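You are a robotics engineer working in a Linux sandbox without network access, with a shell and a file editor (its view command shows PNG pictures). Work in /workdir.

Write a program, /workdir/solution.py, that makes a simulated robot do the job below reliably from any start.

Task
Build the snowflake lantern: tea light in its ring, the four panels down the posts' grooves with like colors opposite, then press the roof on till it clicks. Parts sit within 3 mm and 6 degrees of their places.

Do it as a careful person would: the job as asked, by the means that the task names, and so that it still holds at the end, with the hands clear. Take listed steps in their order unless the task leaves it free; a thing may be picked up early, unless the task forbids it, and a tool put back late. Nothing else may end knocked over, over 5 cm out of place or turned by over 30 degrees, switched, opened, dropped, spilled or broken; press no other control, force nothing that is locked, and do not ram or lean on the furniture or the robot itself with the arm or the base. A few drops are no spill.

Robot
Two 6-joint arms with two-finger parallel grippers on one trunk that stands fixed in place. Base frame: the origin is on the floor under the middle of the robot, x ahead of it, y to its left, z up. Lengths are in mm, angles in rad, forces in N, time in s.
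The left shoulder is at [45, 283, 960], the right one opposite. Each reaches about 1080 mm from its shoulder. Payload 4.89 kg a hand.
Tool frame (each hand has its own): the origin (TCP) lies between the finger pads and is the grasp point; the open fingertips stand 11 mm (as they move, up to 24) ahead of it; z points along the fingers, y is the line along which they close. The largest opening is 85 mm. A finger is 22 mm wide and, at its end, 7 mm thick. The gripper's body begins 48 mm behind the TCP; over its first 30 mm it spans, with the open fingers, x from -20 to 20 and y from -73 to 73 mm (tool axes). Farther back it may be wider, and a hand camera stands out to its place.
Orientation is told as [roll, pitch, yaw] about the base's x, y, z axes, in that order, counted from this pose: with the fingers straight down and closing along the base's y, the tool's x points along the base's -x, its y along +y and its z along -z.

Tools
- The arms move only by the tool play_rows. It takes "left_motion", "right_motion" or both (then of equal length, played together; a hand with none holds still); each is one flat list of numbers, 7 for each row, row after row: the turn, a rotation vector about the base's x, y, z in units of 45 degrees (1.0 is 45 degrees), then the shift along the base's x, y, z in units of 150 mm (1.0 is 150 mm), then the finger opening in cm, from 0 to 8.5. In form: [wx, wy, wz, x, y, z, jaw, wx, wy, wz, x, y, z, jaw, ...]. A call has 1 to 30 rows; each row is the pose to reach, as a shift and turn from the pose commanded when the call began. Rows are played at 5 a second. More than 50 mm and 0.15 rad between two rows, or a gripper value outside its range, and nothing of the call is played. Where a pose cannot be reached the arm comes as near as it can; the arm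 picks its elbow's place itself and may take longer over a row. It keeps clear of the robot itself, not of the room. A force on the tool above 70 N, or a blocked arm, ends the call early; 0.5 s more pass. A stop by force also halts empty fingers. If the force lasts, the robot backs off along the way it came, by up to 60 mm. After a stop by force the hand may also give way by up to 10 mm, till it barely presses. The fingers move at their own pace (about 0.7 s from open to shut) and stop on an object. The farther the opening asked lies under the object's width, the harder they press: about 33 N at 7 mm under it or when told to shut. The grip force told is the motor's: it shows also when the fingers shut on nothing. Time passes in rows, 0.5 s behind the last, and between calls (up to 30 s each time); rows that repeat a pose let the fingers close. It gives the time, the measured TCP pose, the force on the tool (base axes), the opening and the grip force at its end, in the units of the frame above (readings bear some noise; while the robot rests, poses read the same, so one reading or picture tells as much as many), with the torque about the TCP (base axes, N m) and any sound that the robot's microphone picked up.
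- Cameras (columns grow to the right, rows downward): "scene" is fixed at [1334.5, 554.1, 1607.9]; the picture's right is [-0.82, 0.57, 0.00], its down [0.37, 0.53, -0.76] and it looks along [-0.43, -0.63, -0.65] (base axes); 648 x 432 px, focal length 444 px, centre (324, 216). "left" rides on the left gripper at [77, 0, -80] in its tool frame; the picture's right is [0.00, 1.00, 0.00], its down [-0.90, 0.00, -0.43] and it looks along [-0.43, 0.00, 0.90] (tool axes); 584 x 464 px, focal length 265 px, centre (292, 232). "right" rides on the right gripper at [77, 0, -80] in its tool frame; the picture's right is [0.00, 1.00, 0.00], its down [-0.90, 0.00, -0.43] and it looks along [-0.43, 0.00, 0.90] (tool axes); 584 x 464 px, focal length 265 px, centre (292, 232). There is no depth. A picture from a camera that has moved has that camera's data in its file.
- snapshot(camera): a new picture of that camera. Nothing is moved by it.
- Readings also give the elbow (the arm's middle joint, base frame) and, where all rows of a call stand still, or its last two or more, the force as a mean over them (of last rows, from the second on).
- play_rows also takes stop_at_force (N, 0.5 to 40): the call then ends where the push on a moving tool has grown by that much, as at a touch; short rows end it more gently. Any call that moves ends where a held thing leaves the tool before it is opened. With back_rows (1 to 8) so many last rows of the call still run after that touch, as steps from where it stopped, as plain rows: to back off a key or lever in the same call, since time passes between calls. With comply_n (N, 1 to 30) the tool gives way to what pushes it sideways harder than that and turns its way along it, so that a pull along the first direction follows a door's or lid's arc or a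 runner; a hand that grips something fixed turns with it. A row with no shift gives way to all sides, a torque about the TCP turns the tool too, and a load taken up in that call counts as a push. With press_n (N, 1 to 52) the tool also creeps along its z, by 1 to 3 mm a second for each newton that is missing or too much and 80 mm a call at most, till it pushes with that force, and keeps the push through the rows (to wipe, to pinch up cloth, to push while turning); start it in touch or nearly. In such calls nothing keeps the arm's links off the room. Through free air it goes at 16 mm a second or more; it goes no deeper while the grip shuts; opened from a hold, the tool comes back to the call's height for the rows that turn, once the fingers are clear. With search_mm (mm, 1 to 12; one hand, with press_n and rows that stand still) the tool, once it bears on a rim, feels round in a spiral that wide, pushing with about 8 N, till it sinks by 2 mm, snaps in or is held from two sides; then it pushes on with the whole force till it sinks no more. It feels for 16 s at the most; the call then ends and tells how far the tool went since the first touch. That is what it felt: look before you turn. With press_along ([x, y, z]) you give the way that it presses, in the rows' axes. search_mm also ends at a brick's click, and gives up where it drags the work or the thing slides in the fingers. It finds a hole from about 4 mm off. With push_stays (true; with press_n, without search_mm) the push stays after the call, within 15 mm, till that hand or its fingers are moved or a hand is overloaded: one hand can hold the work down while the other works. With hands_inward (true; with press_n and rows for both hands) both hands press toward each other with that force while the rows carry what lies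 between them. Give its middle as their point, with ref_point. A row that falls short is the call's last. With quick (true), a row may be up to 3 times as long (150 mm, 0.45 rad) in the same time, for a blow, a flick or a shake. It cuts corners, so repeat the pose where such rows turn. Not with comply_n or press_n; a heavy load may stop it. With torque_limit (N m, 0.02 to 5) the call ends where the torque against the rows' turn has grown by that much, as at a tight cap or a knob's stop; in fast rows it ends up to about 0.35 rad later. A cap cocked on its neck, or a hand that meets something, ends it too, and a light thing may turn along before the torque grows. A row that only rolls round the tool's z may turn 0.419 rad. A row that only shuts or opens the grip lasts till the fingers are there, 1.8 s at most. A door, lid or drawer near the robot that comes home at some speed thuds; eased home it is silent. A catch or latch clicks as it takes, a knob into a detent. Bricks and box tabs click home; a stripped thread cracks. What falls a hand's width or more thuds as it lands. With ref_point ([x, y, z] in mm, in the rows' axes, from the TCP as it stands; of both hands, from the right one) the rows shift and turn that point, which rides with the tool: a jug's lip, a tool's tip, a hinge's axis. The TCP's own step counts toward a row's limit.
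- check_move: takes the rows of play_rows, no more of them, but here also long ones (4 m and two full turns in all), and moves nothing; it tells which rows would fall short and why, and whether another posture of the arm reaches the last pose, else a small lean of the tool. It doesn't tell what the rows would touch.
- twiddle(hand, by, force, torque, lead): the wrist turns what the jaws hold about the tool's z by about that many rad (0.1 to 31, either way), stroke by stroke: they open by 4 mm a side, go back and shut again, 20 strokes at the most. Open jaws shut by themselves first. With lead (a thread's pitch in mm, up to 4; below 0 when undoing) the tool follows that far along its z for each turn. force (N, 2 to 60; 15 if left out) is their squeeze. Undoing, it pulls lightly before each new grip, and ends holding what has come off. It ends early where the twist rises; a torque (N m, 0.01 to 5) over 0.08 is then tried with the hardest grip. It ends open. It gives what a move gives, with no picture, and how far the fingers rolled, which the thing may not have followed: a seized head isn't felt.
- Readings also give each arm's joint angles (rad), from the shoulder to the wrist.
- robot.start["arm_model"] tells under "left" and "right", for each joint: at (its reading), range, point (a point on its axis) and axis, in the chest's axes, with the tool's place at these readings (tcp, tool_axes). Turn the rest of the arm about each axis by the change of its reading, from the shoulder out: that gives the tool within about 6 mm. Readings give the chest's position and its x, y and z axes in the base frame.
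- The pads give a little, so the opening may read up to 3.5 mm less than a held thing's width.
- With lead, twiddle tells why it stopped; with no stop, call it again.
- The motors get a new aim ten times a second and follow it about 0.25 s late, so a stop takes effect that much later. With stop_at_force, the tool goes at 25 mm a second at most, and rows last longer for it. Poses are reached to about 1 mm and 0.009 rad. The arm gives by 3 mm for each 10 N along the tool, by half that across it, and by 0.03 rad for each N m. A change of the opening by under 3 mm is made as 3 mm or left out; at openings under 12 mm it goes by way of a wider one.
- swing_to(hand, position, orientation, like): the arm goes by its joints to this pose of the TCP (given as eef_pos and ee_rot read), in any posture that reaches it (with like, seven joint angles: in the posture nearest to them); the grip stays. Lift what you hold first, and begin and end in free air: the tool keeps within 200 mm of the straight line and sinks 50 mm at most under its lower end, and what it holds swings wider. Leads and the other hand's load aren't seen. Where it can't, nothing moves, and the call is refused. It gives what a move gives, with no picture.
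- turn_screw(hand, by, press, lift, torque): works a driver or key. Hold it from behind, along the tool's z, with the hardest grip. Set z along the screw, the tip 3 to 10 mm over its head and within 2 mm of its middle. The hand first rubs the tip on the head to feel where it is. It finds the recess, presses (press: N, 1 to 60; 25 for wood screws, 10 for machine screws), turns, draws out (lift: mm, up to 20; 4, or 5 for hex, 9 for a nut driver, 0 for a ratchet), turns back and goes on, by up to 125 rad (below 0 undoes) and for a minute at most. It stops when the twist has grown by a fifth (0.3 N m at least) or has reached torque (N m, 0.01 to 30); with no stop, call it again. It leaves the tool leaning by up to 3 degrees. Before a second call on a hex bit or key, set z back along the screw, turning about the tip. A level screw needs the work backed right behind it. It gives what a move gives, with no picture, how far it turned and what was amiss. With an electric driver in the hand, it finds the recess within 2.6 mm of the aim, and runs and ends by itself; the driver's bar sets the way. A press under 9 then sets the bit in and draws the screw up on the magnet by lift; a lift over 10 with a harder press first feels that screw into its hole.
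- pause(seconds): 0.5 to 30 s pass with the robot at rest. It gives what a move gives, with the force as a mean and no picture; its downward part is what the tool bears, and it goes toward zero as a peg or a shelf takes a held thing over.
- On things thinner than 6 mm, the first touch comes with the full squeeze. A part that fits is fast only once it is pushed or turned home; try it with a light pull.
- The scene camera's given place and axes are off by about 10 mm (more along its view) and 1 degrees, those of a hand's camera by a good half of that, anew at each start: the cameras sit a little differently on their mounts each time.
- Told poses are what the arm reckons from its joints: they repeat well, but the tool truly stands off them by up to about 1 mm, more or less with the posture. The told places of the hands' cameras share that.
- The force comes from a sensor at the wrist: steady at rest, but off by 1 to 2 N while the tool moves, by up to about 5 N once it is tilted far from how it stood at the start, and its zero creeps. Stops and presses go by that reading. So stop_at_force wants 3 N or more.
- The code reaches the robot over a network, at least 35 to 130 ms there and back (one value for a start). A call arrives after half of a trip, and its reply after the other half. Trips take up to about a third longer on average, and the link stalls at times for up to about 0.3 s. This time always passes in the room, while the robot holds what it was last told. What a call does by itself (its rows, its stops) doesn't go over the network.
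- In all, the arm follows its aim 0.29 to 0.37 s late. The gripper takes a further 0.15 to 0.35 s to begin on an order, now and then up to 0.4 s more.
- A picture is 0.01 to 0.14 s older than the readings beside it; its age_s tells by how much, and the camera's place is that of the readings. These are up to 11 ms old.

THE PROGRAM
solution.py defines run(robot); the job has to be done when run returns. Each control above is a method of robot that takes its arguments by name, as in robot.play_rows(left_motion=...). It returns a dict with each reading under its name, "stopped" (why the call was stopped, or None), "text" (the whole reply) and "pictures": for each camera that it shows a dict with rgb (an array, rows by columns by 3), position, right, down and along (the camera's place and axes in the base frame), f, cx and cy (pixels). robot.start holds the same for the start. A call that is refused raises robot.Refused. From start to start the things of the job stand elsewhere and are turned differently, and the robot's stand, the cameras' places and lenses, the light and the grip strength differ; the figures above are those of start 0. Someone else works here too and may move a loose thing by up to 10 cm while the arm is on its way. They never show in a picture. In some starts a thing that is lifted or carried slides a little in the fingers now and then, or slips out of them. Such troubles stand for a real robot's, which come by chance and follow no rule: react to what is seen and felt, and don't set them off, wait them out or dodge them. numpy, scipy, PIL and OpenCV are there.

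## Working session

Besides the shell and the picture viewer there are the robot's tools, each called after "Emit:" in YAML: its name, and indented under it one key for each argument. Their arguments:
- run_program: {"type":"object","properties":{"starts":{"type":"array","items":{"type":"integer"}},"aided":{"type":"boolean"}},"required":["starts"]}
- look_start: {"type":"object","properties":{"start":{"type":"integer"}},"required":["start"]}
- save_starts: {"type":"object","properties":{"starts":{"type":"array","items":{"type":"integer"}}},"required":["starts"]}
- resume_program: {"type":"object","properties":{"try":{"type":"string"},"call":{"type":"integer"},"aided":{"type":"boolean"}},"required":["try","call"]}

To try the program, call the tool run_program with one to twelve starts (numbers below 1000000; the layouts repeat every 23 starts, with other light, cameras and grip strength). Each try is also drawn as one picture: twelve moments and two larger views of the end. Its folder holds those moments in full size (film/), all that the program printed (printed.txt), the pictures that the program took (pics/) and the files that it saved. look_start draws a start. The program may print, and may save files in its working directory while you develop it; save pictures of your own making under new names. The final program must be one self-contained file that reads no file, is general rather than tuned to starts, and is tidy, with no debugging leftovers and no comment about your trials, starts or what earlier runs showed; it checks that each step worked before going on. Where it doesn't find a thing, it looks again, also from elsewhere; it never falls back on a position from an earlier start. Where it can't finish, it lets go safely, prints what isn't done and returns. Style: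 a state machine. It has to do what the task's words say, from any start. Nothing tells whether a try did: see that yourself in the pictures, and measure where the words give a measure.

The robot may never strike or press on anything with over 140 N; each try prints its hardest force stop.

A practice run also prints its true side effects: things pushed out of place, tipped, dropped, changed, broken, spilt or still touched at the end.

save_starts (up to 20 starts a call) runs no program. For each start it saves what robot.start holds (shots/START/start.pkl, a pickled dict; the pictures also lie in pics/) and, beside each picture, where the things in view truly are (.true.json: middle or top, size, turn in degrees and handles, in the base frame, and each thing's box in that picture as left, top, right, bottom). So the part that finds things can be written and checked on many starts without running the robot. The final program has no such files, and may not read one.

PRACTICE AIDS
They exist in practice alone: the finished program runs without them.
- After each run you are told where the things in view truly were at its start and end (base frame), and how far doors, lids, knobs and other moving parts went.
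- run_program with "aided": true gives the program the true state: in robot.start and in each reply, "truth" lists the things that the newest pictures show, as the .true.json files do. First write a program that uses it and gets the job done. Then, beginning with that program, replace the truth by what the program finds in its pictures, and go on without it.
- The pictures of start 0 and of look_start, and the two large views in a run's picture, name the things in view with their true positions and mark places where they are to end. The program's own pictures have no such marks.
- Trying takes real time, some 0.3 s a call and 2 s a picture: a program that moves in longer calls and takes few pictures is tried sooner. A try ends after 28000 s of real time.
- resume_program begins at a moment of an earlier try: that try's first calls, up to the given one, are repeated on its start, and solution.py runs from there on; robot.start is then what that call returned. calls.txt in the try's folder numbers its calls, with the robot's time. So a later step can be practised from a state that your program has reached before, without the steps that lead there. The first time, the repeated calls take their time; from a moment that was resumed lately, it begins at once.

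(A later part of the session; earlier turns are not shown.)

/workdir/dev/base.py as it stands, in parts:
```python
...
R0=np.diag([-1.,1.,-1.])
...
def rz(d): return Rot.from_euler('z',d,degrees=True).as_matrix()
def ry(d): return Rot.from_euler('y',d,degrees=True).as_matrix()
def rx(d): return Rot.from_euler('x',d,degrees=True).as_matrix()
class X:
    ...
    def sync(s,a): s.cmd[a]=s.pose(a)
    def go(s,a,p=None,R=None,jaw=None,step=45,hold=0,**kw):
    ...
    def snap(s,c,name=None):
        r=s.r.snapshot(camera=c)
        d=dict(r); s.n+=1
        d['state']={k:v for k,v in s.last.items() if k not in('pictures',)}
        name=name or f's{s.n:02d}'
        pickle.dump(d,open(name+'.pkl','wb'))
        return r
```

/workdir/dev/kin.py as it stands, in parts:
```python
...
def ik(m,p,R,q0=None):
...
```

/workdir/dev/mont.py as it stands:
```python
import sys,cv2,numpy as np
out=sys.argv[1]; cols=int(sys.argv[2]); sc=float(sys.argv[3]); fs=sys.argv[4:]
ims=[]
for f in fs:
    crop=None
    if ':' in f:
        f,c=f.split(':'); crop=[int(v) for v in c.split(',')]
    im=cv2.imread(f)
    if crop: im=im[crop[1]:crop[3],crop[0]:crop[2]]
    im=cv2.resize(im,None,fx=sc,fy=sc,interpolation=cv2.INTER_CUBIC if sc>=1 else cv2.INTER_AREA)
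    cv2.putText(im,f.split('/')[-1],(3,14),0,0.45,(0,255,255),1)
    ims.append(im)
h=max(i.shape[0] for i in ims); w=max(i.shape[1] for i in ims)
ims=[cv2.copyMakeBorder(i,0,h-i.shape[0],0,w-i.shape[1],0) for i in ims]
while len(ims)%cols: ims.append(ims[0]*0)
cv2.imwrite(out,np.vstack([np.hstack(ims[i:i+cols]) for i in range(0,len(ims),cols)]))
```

View /workdir/v/a.png

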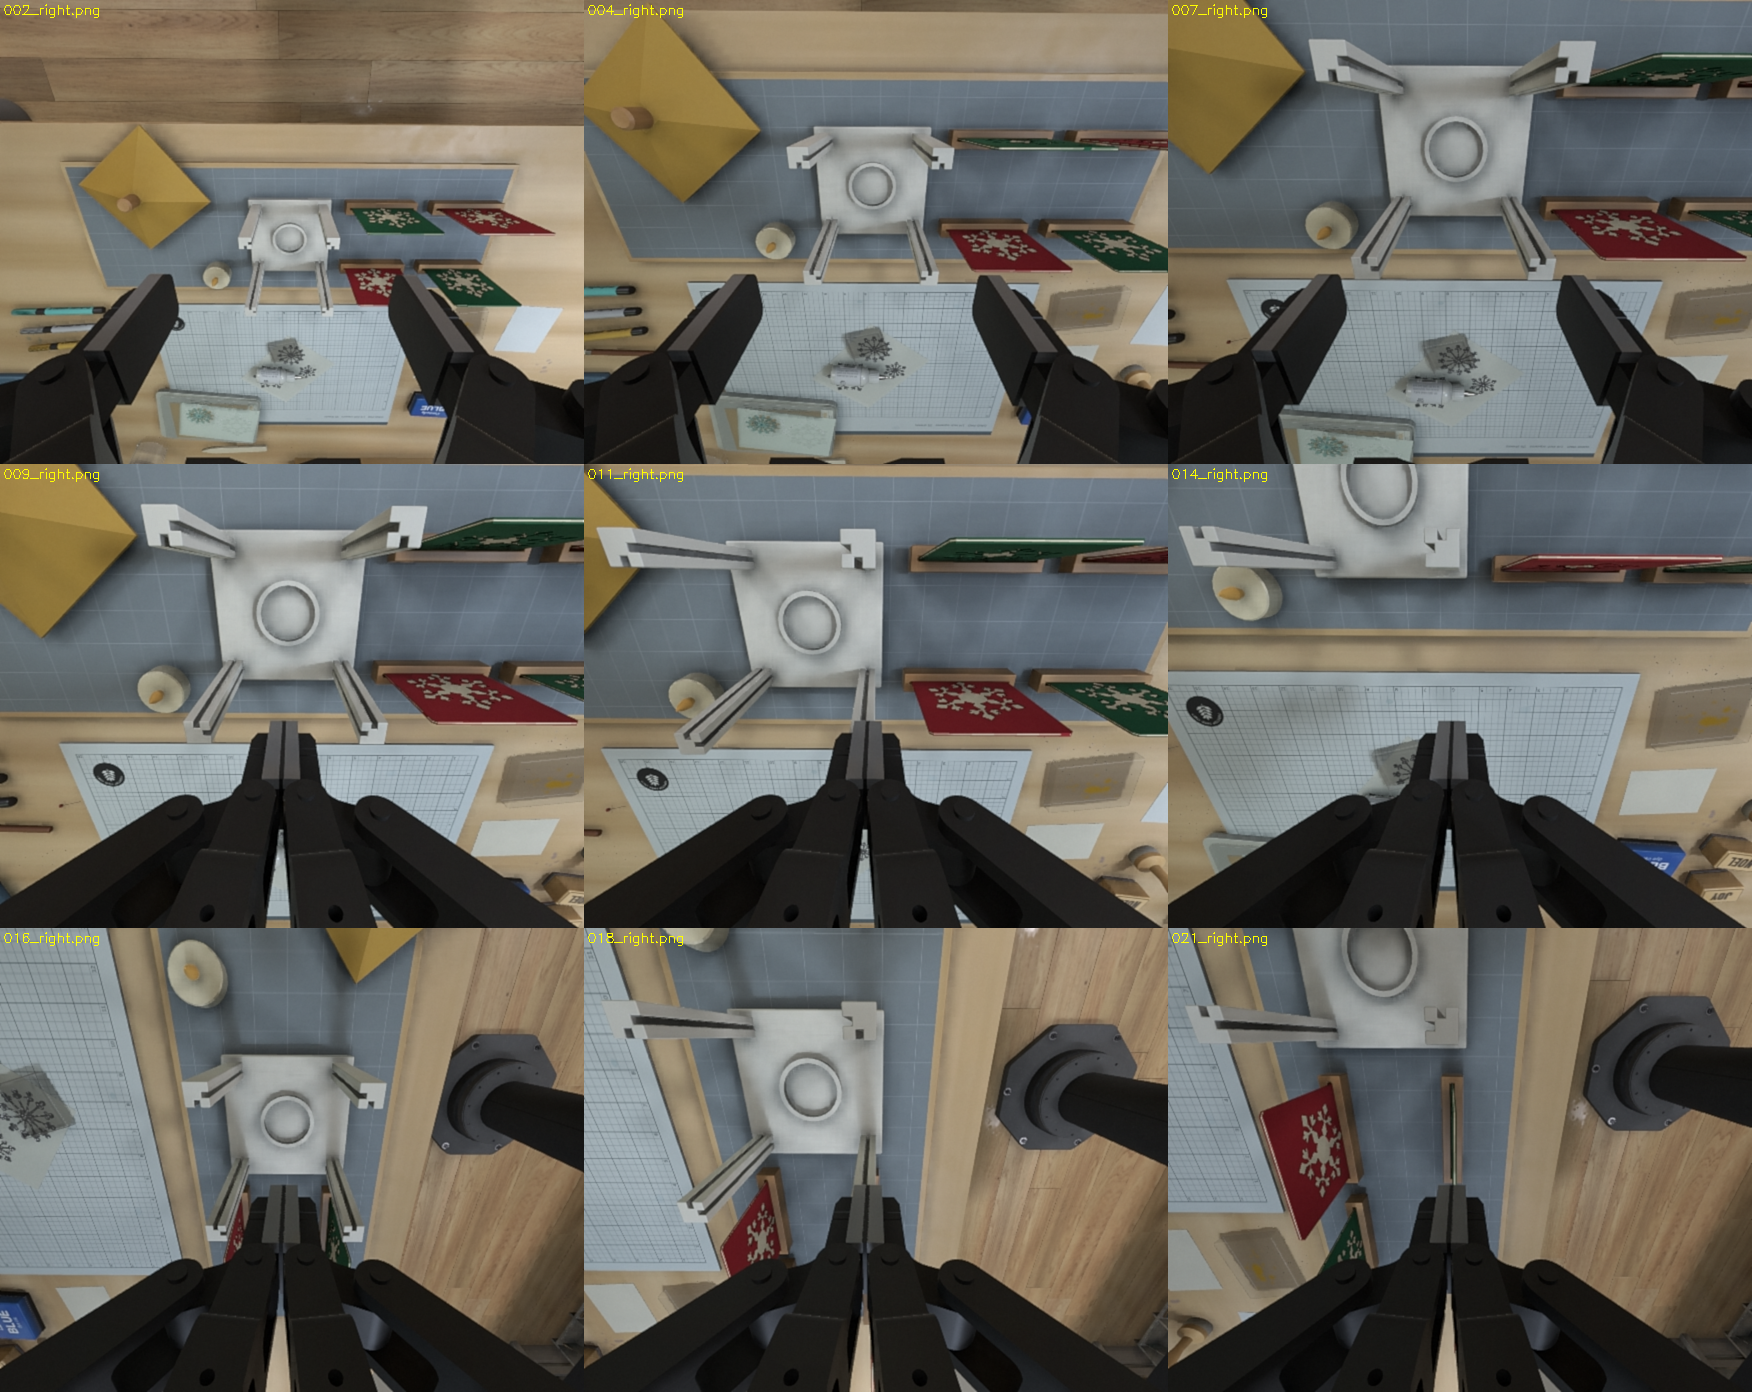

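View /workdir/v/b.png

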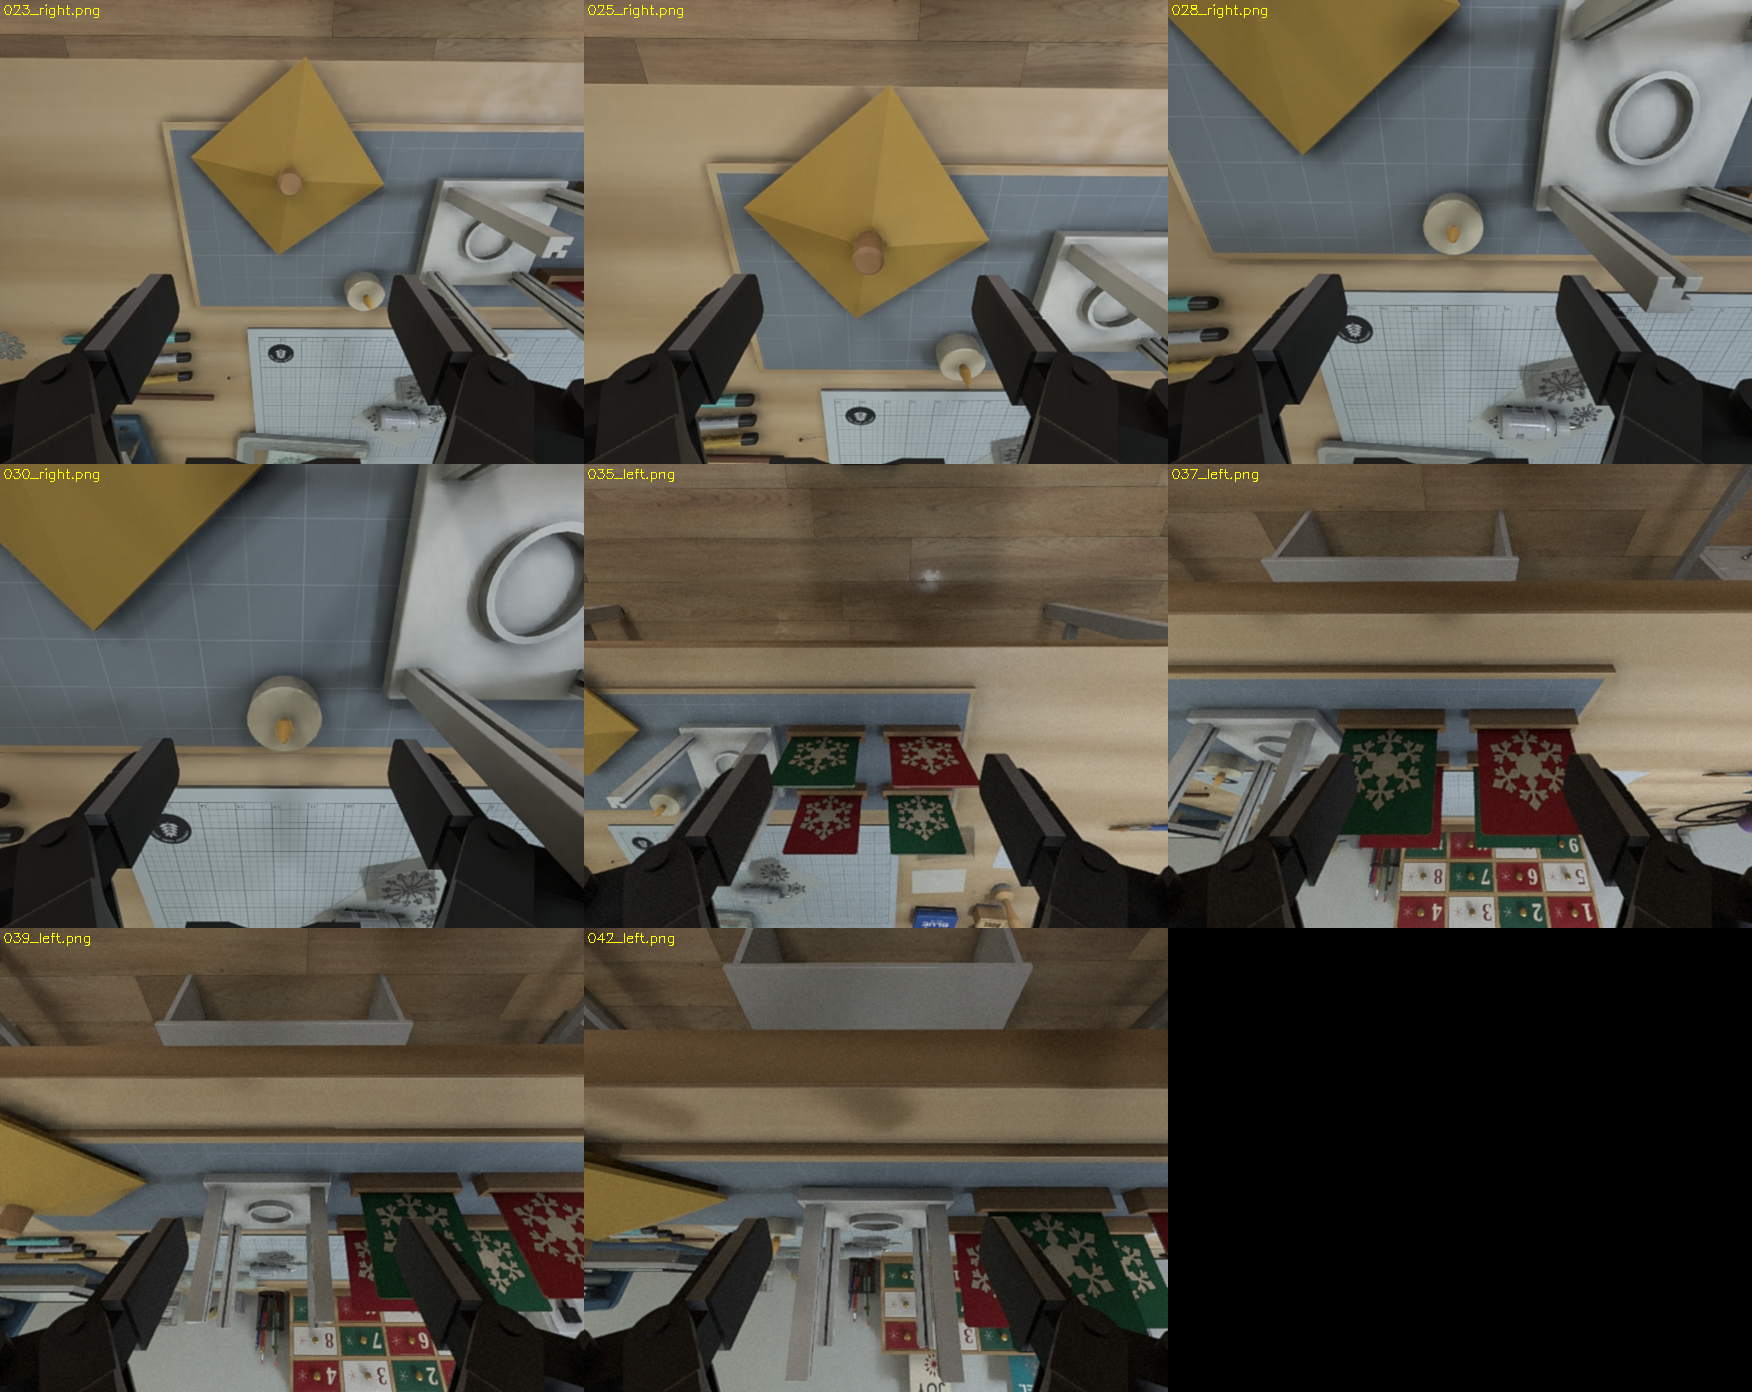

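```bash
cd /workdir; P=runs/004_start17/pics; python3 dev/mont.py v/a.png 3 4 $P/011_right.png:220,40,370,160 $P/011_right.png:0,40,150,160 $P/014_right.png:220,40,370,160 $P/028_right.png:430,220,580,340 $P/018_right.png:220,50,370,170 $P/021_right.png:220,130,370,250 $P/030_right.png:210,190,360,310 $P/025_right.png:210,190,360,310 $P/030_right.png:434,50,584,190
```

```text
(no output)
```

View /workdir/v/a.png

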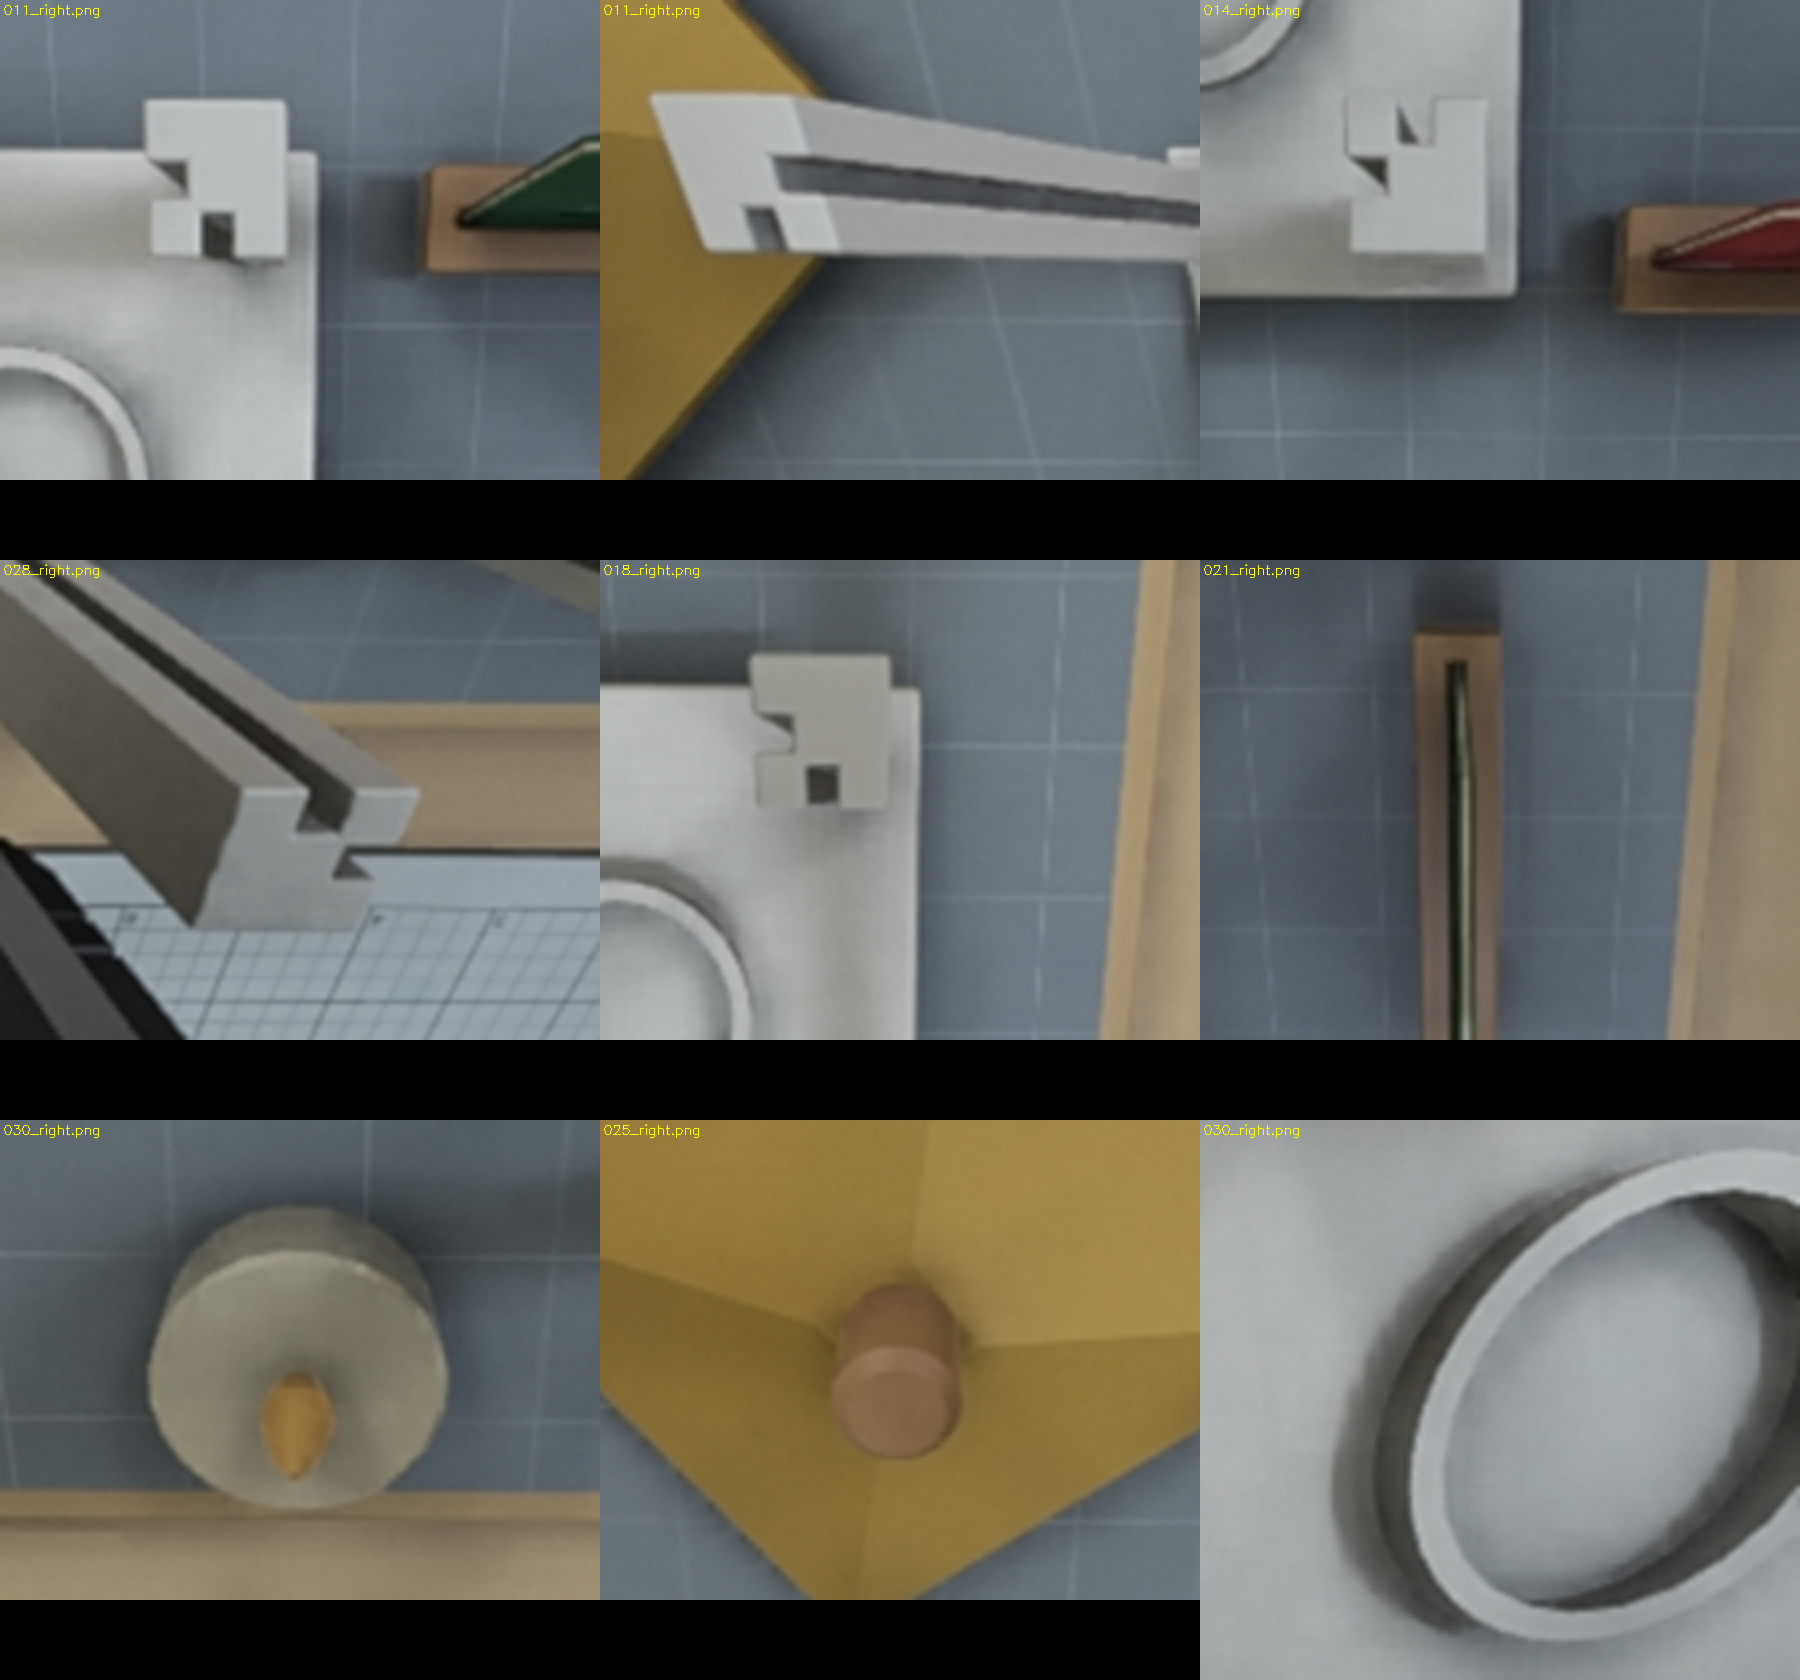

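```bash
cd /workdir; cat > dev/reach.py <<'EOF'
import sys; sys.path.insert(0,'dev')
from kin import *
from base import rx,ry,rz
s=pickle.load(open('shots/0/start.pkl','rb'))
np.set_printoptions(precision=2,suppress=True,linewidth=150)
def ok(arm,p,R):
    m=s['arm_model'][arm]
    best=None
    for q6 in (0,2,-2):
        q0=np.array(m['at']); q0[6]=q6
        q,e=ik(m,np.array(p,float),R,q0)
        if e<0.3: return q
    return None
# minimal tilt for elbow margin
for bx,by in [(838,0),(838,50),(838,-50),(838,-100),(838,-150),(788,0)]:
  for name,p,yaw in [('far',(bx+41,by,996),90),('near',(bx-41,by,996),90),('sideL',(bx,by+41,996),0),('sideR',(bx,by-41,996),0),('rackFR',(bx+44,by+114,920),90),('rackFL',(bx+44,by+222,920),90),('rackNR',(bx-44,by+114,920),90),('rackNL',(bx-44,by+222,920),90)]:
    out=[]
    for arm,sg in (('left',-1),('right',1)):
        res=None
        for t in range(0,61,5):
            R=(rx(sg*t) if yaw else ry(-t))@rz(yaw)@R0
            q=ok(arm,p,R)
            if q is not None and q[3]>0.3: res=(t,round(q[3],2)); break
        out.append(res)
    print(bx,by,name,out)
EOF
python3 dev/reach.py
```

```text
838 0 far [(25, np.float64(0.31)), (25, np.float64(0.32))]
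838 0 near [(0, np.float64(0.53)), (0, np.float64(0.53))]
838 0 sideL [(0, np.float64(0.35)), (10, np.float64(0.38))]
838 0 sideR [(10, np.float64(0.38)), (0, np.float64(0.35))]
838 0 rackFR [(0, np.float64(0.49)), (40, np.float64(0.31))]
838 0 rackFL [(0, np.float64(0.74)), None]
838 0 rackNR [(0, np.float64(1.02)), (10, np.float64(0.45))]
838 0 rackNL [(0, np.float64(1.18)), (30, np.float64(0.32))]
838 50 far [(20, np.float64(0.41)), (35, np.float64(0.35))]
838 50 near [(0, np.float64(0.71)), (5, np.float64(0.4))]
838 50 sideL [(0, np.float64(0.56)), (20, np.float64(0.49))]
838 50 sideR [(5, np.float64(0.43)), (5, np.float64(0.33))]
838 50 rackFR [(0, np.float64(0.63)), (55, np.float64(0.3))]
838 50 rackFL [(0, np.float64(0.8)), None]
838 50 rackNR [(0, np.float64(1.1)), (20, np.float64(0.43))]
838 50 rackNL [(0, np.float64(1.23)), (45, np.float64(0.36))]
838 -50 far [(35, np.float64(0.35)), (20, np.float64(0.41))]
838 -50 near [(5, np.float64(0.4)), (0, np.float64(0.71))]
838 -50 sideL [(5, np.float64(0.33)), (5, np.float64(0.43))]
838 -50 sideR [(20, np.float64(0.5)), (0, np.float64(0.56))]
838 -50 rackFR [(5, np.float64(0.38)), (30, np.float64(0.35))]
838 -50 rackFL [(0, np.float64(0.65)), (60, np.float64(0.3))]
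838 -50 rackNR [(0, np.float64(0.92)), (0, np.float64(0.47))]
838 -50 rackNL [(0, np.float64(1.12)), (20, np.float64(0.37))]
838 -100 far [(45, np.float64(0.36)), (10, np.float64(0.39))]
838 -100 near [(15, np.float64(0.4)), (0, np.float64(0.84))]
838 -100 sideL [(15, np.float64(0.49)), (0, np.float64(0.44))]
838 -100 sideR [(25, np.float64(0.34)), (0, np.float64(0.7))]
838 -100 rackFR [(15, np.float64(0.37)), (20, np.float64(0.35))]
838 -100 rackFL [(0, np.float64(0.51)), (45, np.float64(0.38))]
838 -100 rackNR [(0, np.float64(0.78)), (0, np.float64(0.69))]
838 -100 rackNL [(0, np.float64(1.04)), (10, np.float64(0.39))]
838 -150 far [(60, np.float64(0.38)), (0, np.float64(0.39))]
838 -150 near [(25, np.float64(0.41)), (0, np.float64(0.94))]
838 -150 sideL [(20, np.float64(0.38)), (0, np.float64(0.62))]
838 -150 sideR [(40, np.float64(0.45)), (0, np.float64(0.8))]
838 -150 rackFR [(25, np.float64(0.37)), (10, np.float64(0.36))]
838 -150 rackFL [(5, np.float64(0.41)), (35, np.float64(0.43))]
838 -150 rackNR [(0, np.float64(0.6)), (0, np.float64(0.84))]
838 -150 rackNL [(0, np.float64(0.93)), (0, np.float64(0.42))]
788 0 far [(5, np.float64(0.36)), (5, np.float64(0.36))]
788 0 near [(0, np.float64(0.83)), (0, np.float64(0.83))]
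788 0 sideL [(0, np.float64(0.74)), (0, np.float64(0.4))]
788 0 sideR [(0, np.float64(0.4)), (0, np.float64(0.74))]
788 0 rackFR [(0, np.float64(0.83)), (20, np.float64(0.36))]
788 0 rackFL [(0, np.float64(1.01)), (45, np.float64(0.32))]
788 0 rackNR [(0, np.float64(1.23)), (0, np.float64(0.57))]
788 0 rackNL [(0, np.float64(1.37)), (15, np.float64(0.3))]
```

```bash
cd /workdir; cat > dev/geo.py <<'EOF'
import numpy as np, cv2, pickle, json
from scipy.spatial.transform import Rotation as Rot
from scipy.optimize import least_squares
from scipy import ndimage as ndi
np.set_printoptions(precision=2,suppress=True,linewidth=170)
def T(R=np.eye(3),p=(0,0,0)):
    M=np.eye(4); M[:3,:3]=R; M[:3,3]=p; return M
def ex(v): return T(Rot.from_rotvec(v[3:]).as_matrix(),v[:3])
def ap(M,P): return P@M[:3,:3].T+M[:3,3]
inv=np.linalg.inv
def camT(p):
    R=np.array([p['right'],p['down'],p['along']],float).T
    u,_,vt=np.linalg.svd(R); return T(u@vt,p['position'])
def proj(Pc,f=264.8,c=(291.5,231.5)): return Pc[...,:2]/Pc[...,2:]*f+c
def seg(a,b,n):
    a,b=np.array(a,float),np.array(b,float); t=(np.arange(n)+.5)/n
    t=0.5+(t-0.5)*max(0.2,1-2.0/np.linalg.norm(b-a))
    return a+t[:,None]*(b-a),np.tile((b-a)/np.linalg.norm(b-a),(n,1))
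def circ(r,z,n):
    a=np.arange(n)*2*np.pi/n
    return np.c_[r*np.cos(a),r*np.sin(a),np.full(n,z)],np.c_[-np.sin(a),np.cos(a),0*a]
def hidden(P,eye,boxes,eps=0.15):
    d=eye-P; h=np.zeros(len(P),bool)
    for lo,hi in boxes:
        with np.errstate(all='ignore'):
            t0=(lo+eps-P)/d; t1=(hi-eps-P)/d
        a=np.minimum(t0,t1).max(1); b=np.maximum(t0,t1).min(1)
        h|=(a<b)&(b>0)&(a<1)
    return h
def measure(img,uv,n,rng,sig=None):
    ts=np.arange(-rng-1.5,rng+1.51,0.5); tan=np.c_[-n[:,1],n[:,0]]
    pr=0
    for k in (-1,0,1):
        q=(uv[:,None]+ts[None,:,None]*n[:,None]+k*tan[:,None]).astype(np.float32)
        pr=pr+cv2.remap(img,q[...,0],q[...,1],cv2.INTER_CUBIC,borderMode=cv2.BORDER_REPLICATE)/3
    g=np.linalg.norm(pr[:,2:]-pr[:,:-2],axis=2); ts=ts[1:-1]
    pk=(g[:,1:-1]>=g[:,:-2])&(g[:,1:-1]>g[:,2:])
    sc=np.where(pk,np.sqrt(g[:,1:-1])*np.exp(-0.5*(ts[1:-1]/(sig or rng))**2),0)
    i=sc.argmax(1)+1; r=np.arange(len(uv))
    a,b,c=g[r,i-1],g[r,i],g[r,i+1]
    off=ts[i]+0.25*(a-c)/np.minimum(a-2*b+c,-1e-6)
    return off,np.where(sc.max(1)>0,b,0)
def load(f):
    p=json.load(open(f[:-4]+'.json')); p['rgb']=cv2.imread(f)[...,::-1].copy(); return p
EOF
cat > dev/basedims.py <<'EOF'
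import sys,glob; sys.path.insert(0,'dev')
from geo import *
names=['p0','p1','g','w','d','top','floor','half','ri','ro','hr','k1','f']
def model(D):
    p0,p1,g,w,d,top,fl,half,ri,ro,hr=D[:11]
    a,b=g-w/2,g+w/2
    poly=np.array([(p0,p0),(a,p0),(a,p0+d),(b,p0+d),(b,p0),(p1,p0),(p1,p1),(p0,p1),(p0,b),(p0+d,b),(p0+d,a),(p0,a)])
    S=[];B=[(np.array([-half,-half,0]),np.array([half,half,fl]))]
    for sx in (1,-1):
        for sy in (1,-1):
            q=poly*[sx,sy]
            for i in range(12):
                S.append(seg([*q[i],top],[*q[(i+1)%12],top],6 if i in(5,6) else 2))
                if i in (0,1,4,5,6,7,8,11): S.append(seg([*q[i],fl],[*q[i],top],12))
            for x0,x1,y0,y1 in [(p0,a,p0,a),(p0+d,p1,p0+d,p1),(b,p1,p0,p1),(p0,p1,b,p1)]:
                c=np.array([[x0*sx,y0*sy,0],[x1*sx,y1*sy,top]]); B.append((c.min(0),c.max(0)))
    c=np.array([(1,1),(-1,1),(-1,-1),(1,-1)])*half
    for i in range(4):
        S.append(seg([*c[i],fl],[*c[(i+1)%4],fl],20)); S.append(seg([*c[i],0],[*c[(i+1)%4],0],20))
    S.append(circ(ri,fl+hr,40)); S.append(circ(ro,fl+hr,40))
    return np.vstack([s[0] for s in S]),np.vstack([s[1] for s in S]),B
if __name__=='__main__':
    fs=[f'runs/004_start17/pics/{n:03d}_right.png' for n in (4,7,9,11,14,16,18,21,25,28,30)]
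    pics=[load(f) for f in fs]
    D=np.array([34.5,47.5,41,3.2,4,107,10,52,20,23,6,0,264.8])
    M0=T(p=(738,-150,809))
    imgs=[p['rgb'].astype(np.float32) for p in pics]
    def pr(Pc,D):
        xy=Pc[:,:2]/Pc[:,2:]; return xy*(1+D[11]*(xy**2).sum(1,keepdims=True))*D[12]+(291.5,231.5)
    he=np.array([4,0,0,0,0,0.]); slop=np.zeros((len(pics),6))
    def CM(i,he,sl): return inv(camT(pics[i])@ex(he)@ex(sl))@M0
    # coarse hand-eye
    P,Tn,B=model(D)
    G=[(cv2.Sobel(cv2.GaussianBlur(im.mean(2),(0,0),1.5),-1,1,0),cv2.Sobel(cv2.GaussianBlur(im.mean(2),(0,0),1.5),-1,0,1)) for im in imgs]
    best=[]
    vis=[~hidden(P,inv(CM(i,he,slop[i]))[:3,3],B) for i in range(len(pics))]
    for dx in range(-8,9,2):
     for dy in range(-8,9,2):
      for dz in range(-8,9,2):
        s=0
        for i in (0,1,3,5):
            M=CM(i,np.array([dx,dy,dz,0,0,0.]),slop[i]); v=vis[i]
            uv=proj(ap(M,P[v])); t=proj(ap(M,P[v]+Tn[v]))-uv; t/=np.linalg.norm(t,axis=1,keepdims=True)
            gx=ndi.map_coordinates(G[i][0],uv[:,::-1].T,order=1);gy=ndi.map_coordinates(G[i][1],uv[:,::-1].T,order=1)
            s+=np.sqrt(np.abs(gx*t[:,1]-gy*t[:,0])).sum()
        best.append((s,dx,dy,dz))
    best.sort(reverse=True); print(best[:3]); he[:3]=best[0][1:]
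    for it,rng in enumerate([6,5,4,4,3,3,2,2,1.5,1.5,1.5]):
        P,Tn,B=model(D); obs=[]
        for i in range(len(pics)):
            M=CM(i,he,slop[i]); Pc=ap(M,P); uv=pr(Pc,D); t=pr(ap(M,P+Tn*.1),D)-uv; L=np.linalg.norm(t,axis=1); t/=L[:,None]
            n=np.c_[-t[:,1],t[:,0]]
            v=~hidden(P,inv(M)[:3,3],B)&(Pc[:,2]>20)&(uv>5).all(1)&(uv<[579,459]).all(1)&(L>0.03)
            dark=cv2.dilate((imgs[i].max(2)<45).astype(np.uint8),np.ones((5,5))); dark[:255]=0
            v[v]&=dark[uv[v,1].astype(int),uv[v,0].astype(int)]==0
            off,st=measure(imgs[i],uv[v],n[v],rng); k=np.flatnonzero(v)[st>12]
            obs.append((k,uv[k]+off[st>12,None]*n[k],n[k]))
        D0=D.copy()
        def res(x,full=True):
            Dd=x[:13]; P=model(Dd)[0]; sl=x[19:].reshape(-1,6); r=[]
            for i,(k,q,n) in enumerate(obs):
                r.append(((pr(ap(CM(i,x[13:19],sl[i]),P[k]),Dd)-q)*n).sum(1))
            r=np.concatenate(r)
            if not full: return r
            s=0.3*rng/1.5; r=np.sign(r)*np.sqrt(np.log1p((r/s)**2))
            return np.r_[r,(sl/[.3,.3,.3,.001,.001,.001]).ravel()*3,(Dd-D0)/np.array([1,1,1,.3,.5,.3,2,.3,1,1,2,.01 if it>5 else 1e-6,1 if it>5 else 1e-4])]
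        x=least_squares(res,np.r_[D,he,slop.ravel()],x_scale='jac',max_nfev=6).x
        D,he,slop=x[:13],x[13:19],x[19:].reshape(-1,6); r=res(x,False)
        print(it,len(r),'mad',round(np.median(np.abs(r)),3),dict(zip(names,np.round(D,3).tolist())),he[:3],np.degrees(he[3:]))
    print(slop[:,:3],np.degrees(slop[:,3:]))
    outs=[]
    for i in (1,3,6,9):
        im=cv2.resize(pics[i]['rgb'][:300,:,::-1],None,fx=1.6,fy=1.6,interpolation=cv2.INTER_CUBIC)
        k,q,n=obs[i]; uv=pr(ap(CM(i,he,slop[i]),model(D)[0][k]),D); e=np.abs(((uv-q)*n).sum(1))
        for u,ee in zip(uv,e): cv2.circle(im,tuple(np.round(((u+.5)*1.6-.5)*16).astype(int)),16,(0,255,0) if ee<.5 else (0,0,255),-1,cv2.LINE_AA,4)
        outs.append(im)
    cv2.imwrite('v/a.png',np.vstack([np.hstack(outs[:2]),np.hstack(outs[2:])]))
EOF
time python3 dev/basedims.py
```

```text
[(np.float64(16393.131658450904), 4, 6, 8), (np.float64(15519.617923739404), 2, 6, 8), (np.float64(15245.457950575159), 4, 6, 6)]
0 4034 mad 0.346 {'p0': 35.042, 'p1': 46.984, 'g': 41.024, 'w': 2.764, 'd': 3.463, 'top': 105.703, 'floor': 10.139, 'half': 51.896, 'ri': 19.798, 'ro': 21.722, 'hr': 3.698, 'k1': 0.0, 'f': 264.8} [ 2.96  6.62 10.36] [ 0.45  0.11 -0.27]
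1 4057 mad 0.271 {'p0': 35.081, 'p1': 46.938, 'g': 41.008, 'w': 2.762, 'd': 3.443, 'top': 105.171, 'floor': 9.587, 'half': 51.898, 'ri': 19.556, 'ro': 21.283, 'hr': 3.975, 'k1': 0.0, 'f': 264.8} [ 2.99  6.47 10.95] [ 0.48  0.08 -0.29]
2 4056 mad 0.244 {'p0': 35.085, 'p1': 46.942, 'g': 41.013, 'w': 2.773, 'd': 3.439, 'top': 104.877, 'floor': 9.298, 'half': 51.921, 'ri': 19.326, 'ro': 21.379, 'hr': 4.428, 'k1': 0.0, 'f': 264.8} [ 2.98  6.4  11.2 ] [ 0.5   0.08 -0.28]
3 4055 mad 0.194 {'p0': 35.09, 'p1': 46.946, 'g': 41.015, 'w': 2.774, 'd': 3.436, 'top': 104.717, 'floor': 9.178, 'half': 51.92, 'ri': 19.08, 'ro': 22.08, 'hr': 6.196, 'k1': 0.0, 'f': 264.8} [ 2.98  6.33 11.32] [ 0.49  0.09 -0.27]
4 4034 mad 0.146 {'p0': 35.096, 'p1': 46.951, 'g': 41.019, 'w': 2.784, 'd': 3.44, 'top': 104.566, 'floor': 8.994, 'half': 51.935, 'ri': 19.055, 'ro': 22.264, 'hr': 6.601, 'k1': 0.0, 'f': 264.8} [ 2.99  6.31 11.43] [ 0.51  0.09 -0.26]
5 4033 mad 0.14 {'p0': 35.097, 'p1': 46.951, 'g': 41.02, 'w': 2.786, 'd': 3.439, 'top': 104.534, 'floor': 8.956, 'half': 51.938, 'ri': 19.055, 'ro': 22.265, 'hr': 6.608, 'k1': 0.0, 'f': 264.8} [ 2.99  6.3  11.46] [ 0.51  0.09 -0.27]
6 3992 mad 0.129 {'p0': 35.099, 'p1': 46.954, 'g': 41.025, 'w': 2.793, 'd': 3.435, 'top': 104.409, 'floor': 8.829, 'half': 51.969, 'ri': 19.056, 'ro': 22.269, 'hr': 6.681, 'k1': -0.0, 'f': 264.455} [ 3.    6.22 11.73] [ 0.49  0.08 -0.26]
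7 3990 mad 0.127 {'p0': 35.097, 'p1': 46.952, 'g': 41.021, 'w': 2.793, 'd': 3.434, 'top': 104.393, 'floor': 8.82, 'half': 51.969, 'ri': 19.056, 'ro': 22.269, 'hr': 6.683, 'k1': -0.0, 'f': 264.407} [ 3.    6.21 11.77] [ 0.49  0.08 -0.26]
8 3976 mad 0.125 {'p0': 35.098, 'p1': 46.951, 'g': 41.024, 'w': 2.792, 'd': 3.432, 'top': 104.365, 'floor': 8.741, 'half': 51.98, 'ri': 19.053, 'ro': 22.268, 'hr': 6.73, 'k1': -0.0, 'f': 264.425} [ 3.01  6.21 11.77] [ 0.49  0.08 -0.26]
9 3979 mad 0.125 {'p0': 35.099, 'p1': 46.951, 'g': 41.024, 'w': 2.793, 'd': 3.431, 'top': 104.358, 'floor': 8.732, 'half': 51.981, 'ri': 19.053, 'ro': 22.268, 'hr': 6.732, 'k1': -0.0, 'f': 264.426} [ 3.01  6.21 11.78] [ 0.5   0.08 -0.26]
10 3976 mad 0.124 {'p0': 35.099, 'p1': 46.951, 'g': 41.025, 'w': 2.793, 'd': 3.431, 'top': 104.359, 'floor': 8.729, 'half': 51.981, 'ri': 19.053, 'ro': 22.268, 'hr': 6.734, 'k1': -0.0, 'f': 264.431} [ 3.01  6.21 11.78] [ 0.5   0.08 -0.26]
[[-0.09  0.06 -0.1 ]
 [-0.16  0.07 -0.07]
 [-0.14  0.   -0.06]
 [-0.24 -0.11  0.19]
 [-0.13  0.01  0.07]
 [ 0.34  0.05  0.19]
 [ 0.23  0.11 -0.01]
 [ 0.17  0.14 -0.09]
 [-0.01 -0.02 -0.03]
 [-0.14 -0.19  0.06]
 [ 0.18 -0.12 -0.16]] [[-0.01 -0.01  0.  ]
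 [-0.01 -0.02 -0.01]
 [-0.01 -0.01 -0.01]
 [-0.   -0.02  0.01]
 [ 0.04 -0.01 -0.01]
 [-0.01  0.05  0.01]
 [ 0.01  0.03  0.02]
 [ 0.    0.    0.  ]
 [-0.   -0.   -0.  ]
 [ 0.   -0.02 -0.01]
 [-0.01  0.01  0.01]]
real	0m17.403s
user	0m23.805s
sys	0m0.267s
```

View /workdir/v/a.png

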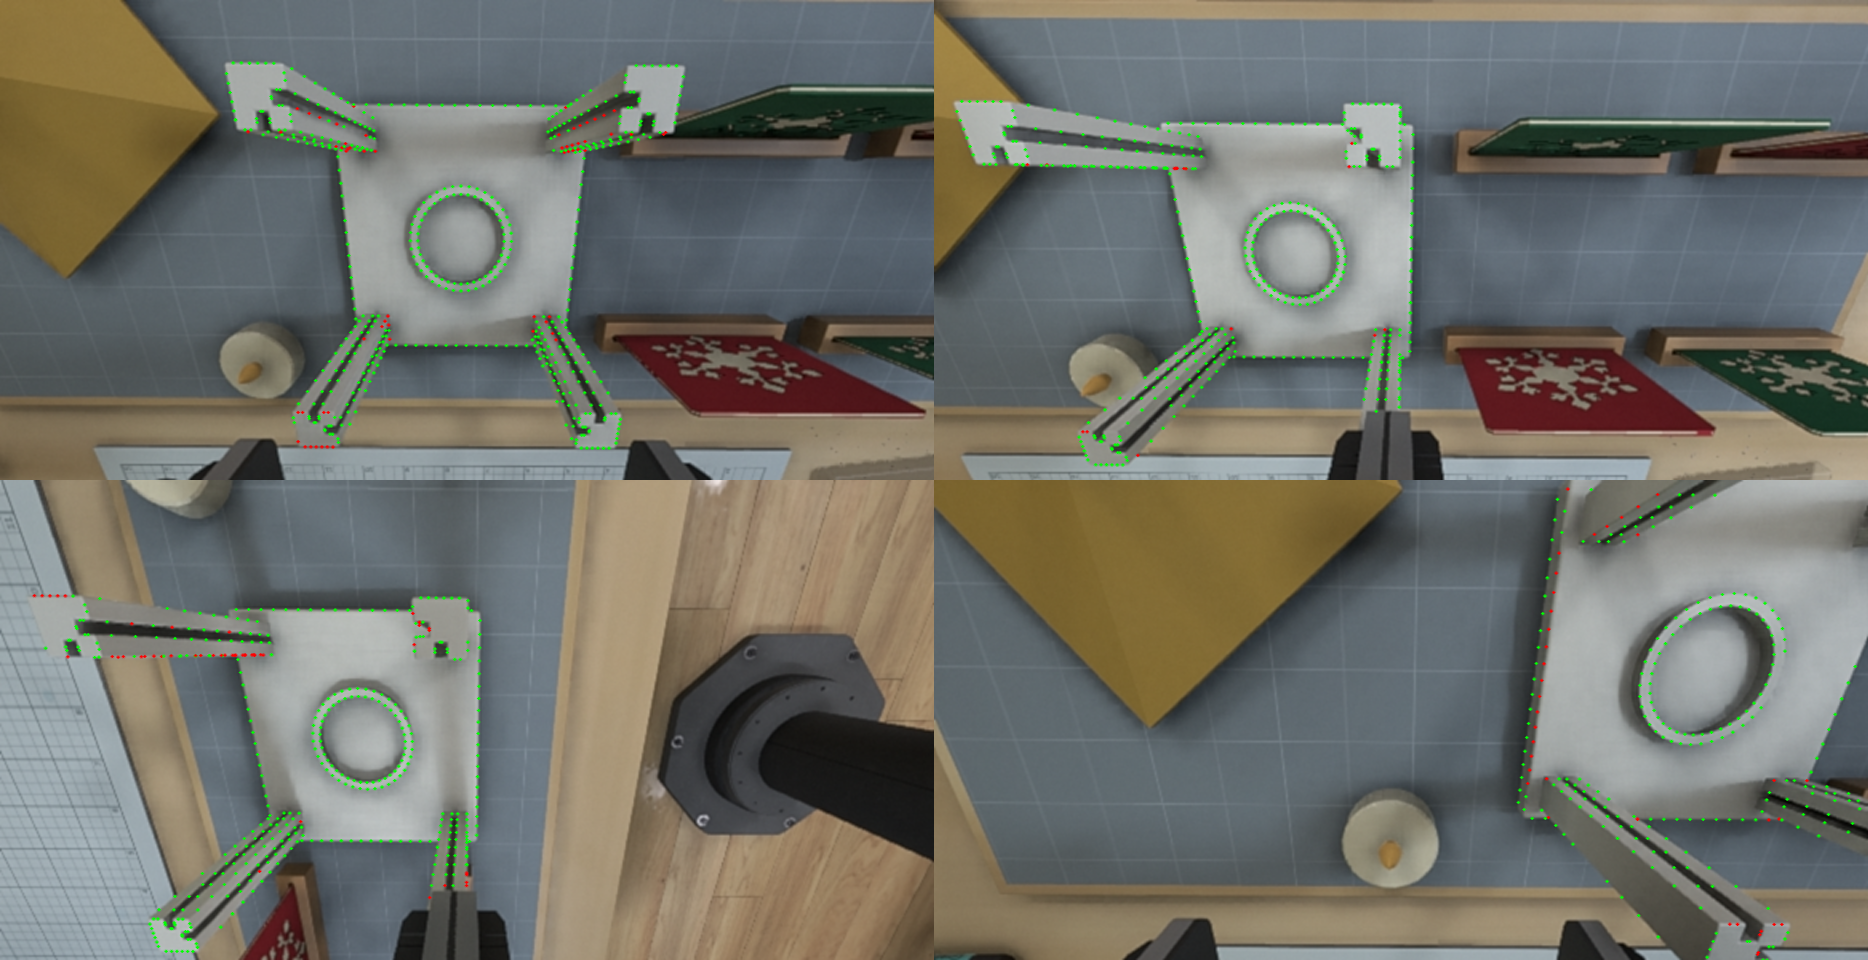

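```bash
cd /workdir; cat dev/base.py > solution.py; cat >> solution.py <<'EOF'
def look(eye,at,back=0):
    eye=np.array(eye,float); al=np.array(at,float)-eye; al/=np.linalg.norm(al)
    r=np.cross([0,0,1.],al); r/=np.linalg.norm(r); d=np.cross(al,r)
    C=np.array([r,d,al]).T
    Ct=np.array([[0,1,0],[-.903,0,-.43],[-.43,0,.903]]).T
    R=Rot.from_matrix(C@Ct.T).as_matrix()
    return eye-R@np.array([77,0,-80.]),R
def run(robot):
    x=X(robot)
    B=np.array([738,-150,916.])
    a='right'
    x.go(a,[640,-328,960],R0); x.snap(a)
    x.go(a,*look([520,-328,900],[679,-328,835])); x.snap(a)
    x.go(a,[640,-328,960],R0)
    x.go(a,[679,-328,920],rz(37)@R0,jaw=40); x.snap(a)
    x.go(a,[679,-328,875],stop_at_force=6); x.snap(a)
    x.go(a,jaw=0); x.snap(a)
    x.go(a,[679,-328,1000]); x.snap(a)
    x.go(a,[600,-150,1100],R0); x.snap(a)
    b='left'
    x.go(b,*look([500,200,1050],[600,-150,1050])); x.snap(b)
    x.go(b,*look([540,100,960],[600,-150,1050])); x.snap(b)
    x.go(b,*look([570,70,920],[600,-150,1040])); x.snap(b)
    x.go(b,*look([600,130,1100],[600,-150,1130])); x.snap(b)
    x.go(a,[600,-150,1100],rz(-90)@R0); x.snap(b)
    x.go(a,[600,-150,1100],R0)
    x.go(b,*look([560,80,990],[738,-150,900])); x.snap(b)
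    x.go(a,[738,-150,1030],R0); x.snap(a)
    x.go(a,[738,-150,992],R0); x.snap(a); x.snap(b)
    for d in [(0.3,0,0),(0.6,0,0),(0.9,0,0),(0.6,0,0),(0.3,0,0),(0,0,0),(0,.3,0),(0,.6,0),(0,.3,0),(0,0,0)]:
        x.go(a,np.array([738,-150,992])+d)
    r=x.go(a,[738,-150,960],stop_at_force=5); x.snap(a); x.snap(b); print(r['text'])
    for f in (8,14,20,28):
        r=x.go(a,hold=8,press_n=f); print(r['text'].split('chest axes')[-1], [k for k in r]); x.sync(a); x.snap(b)
    print(x.snap('scene')['truth'])
EOF
```

```text
(no output)
```

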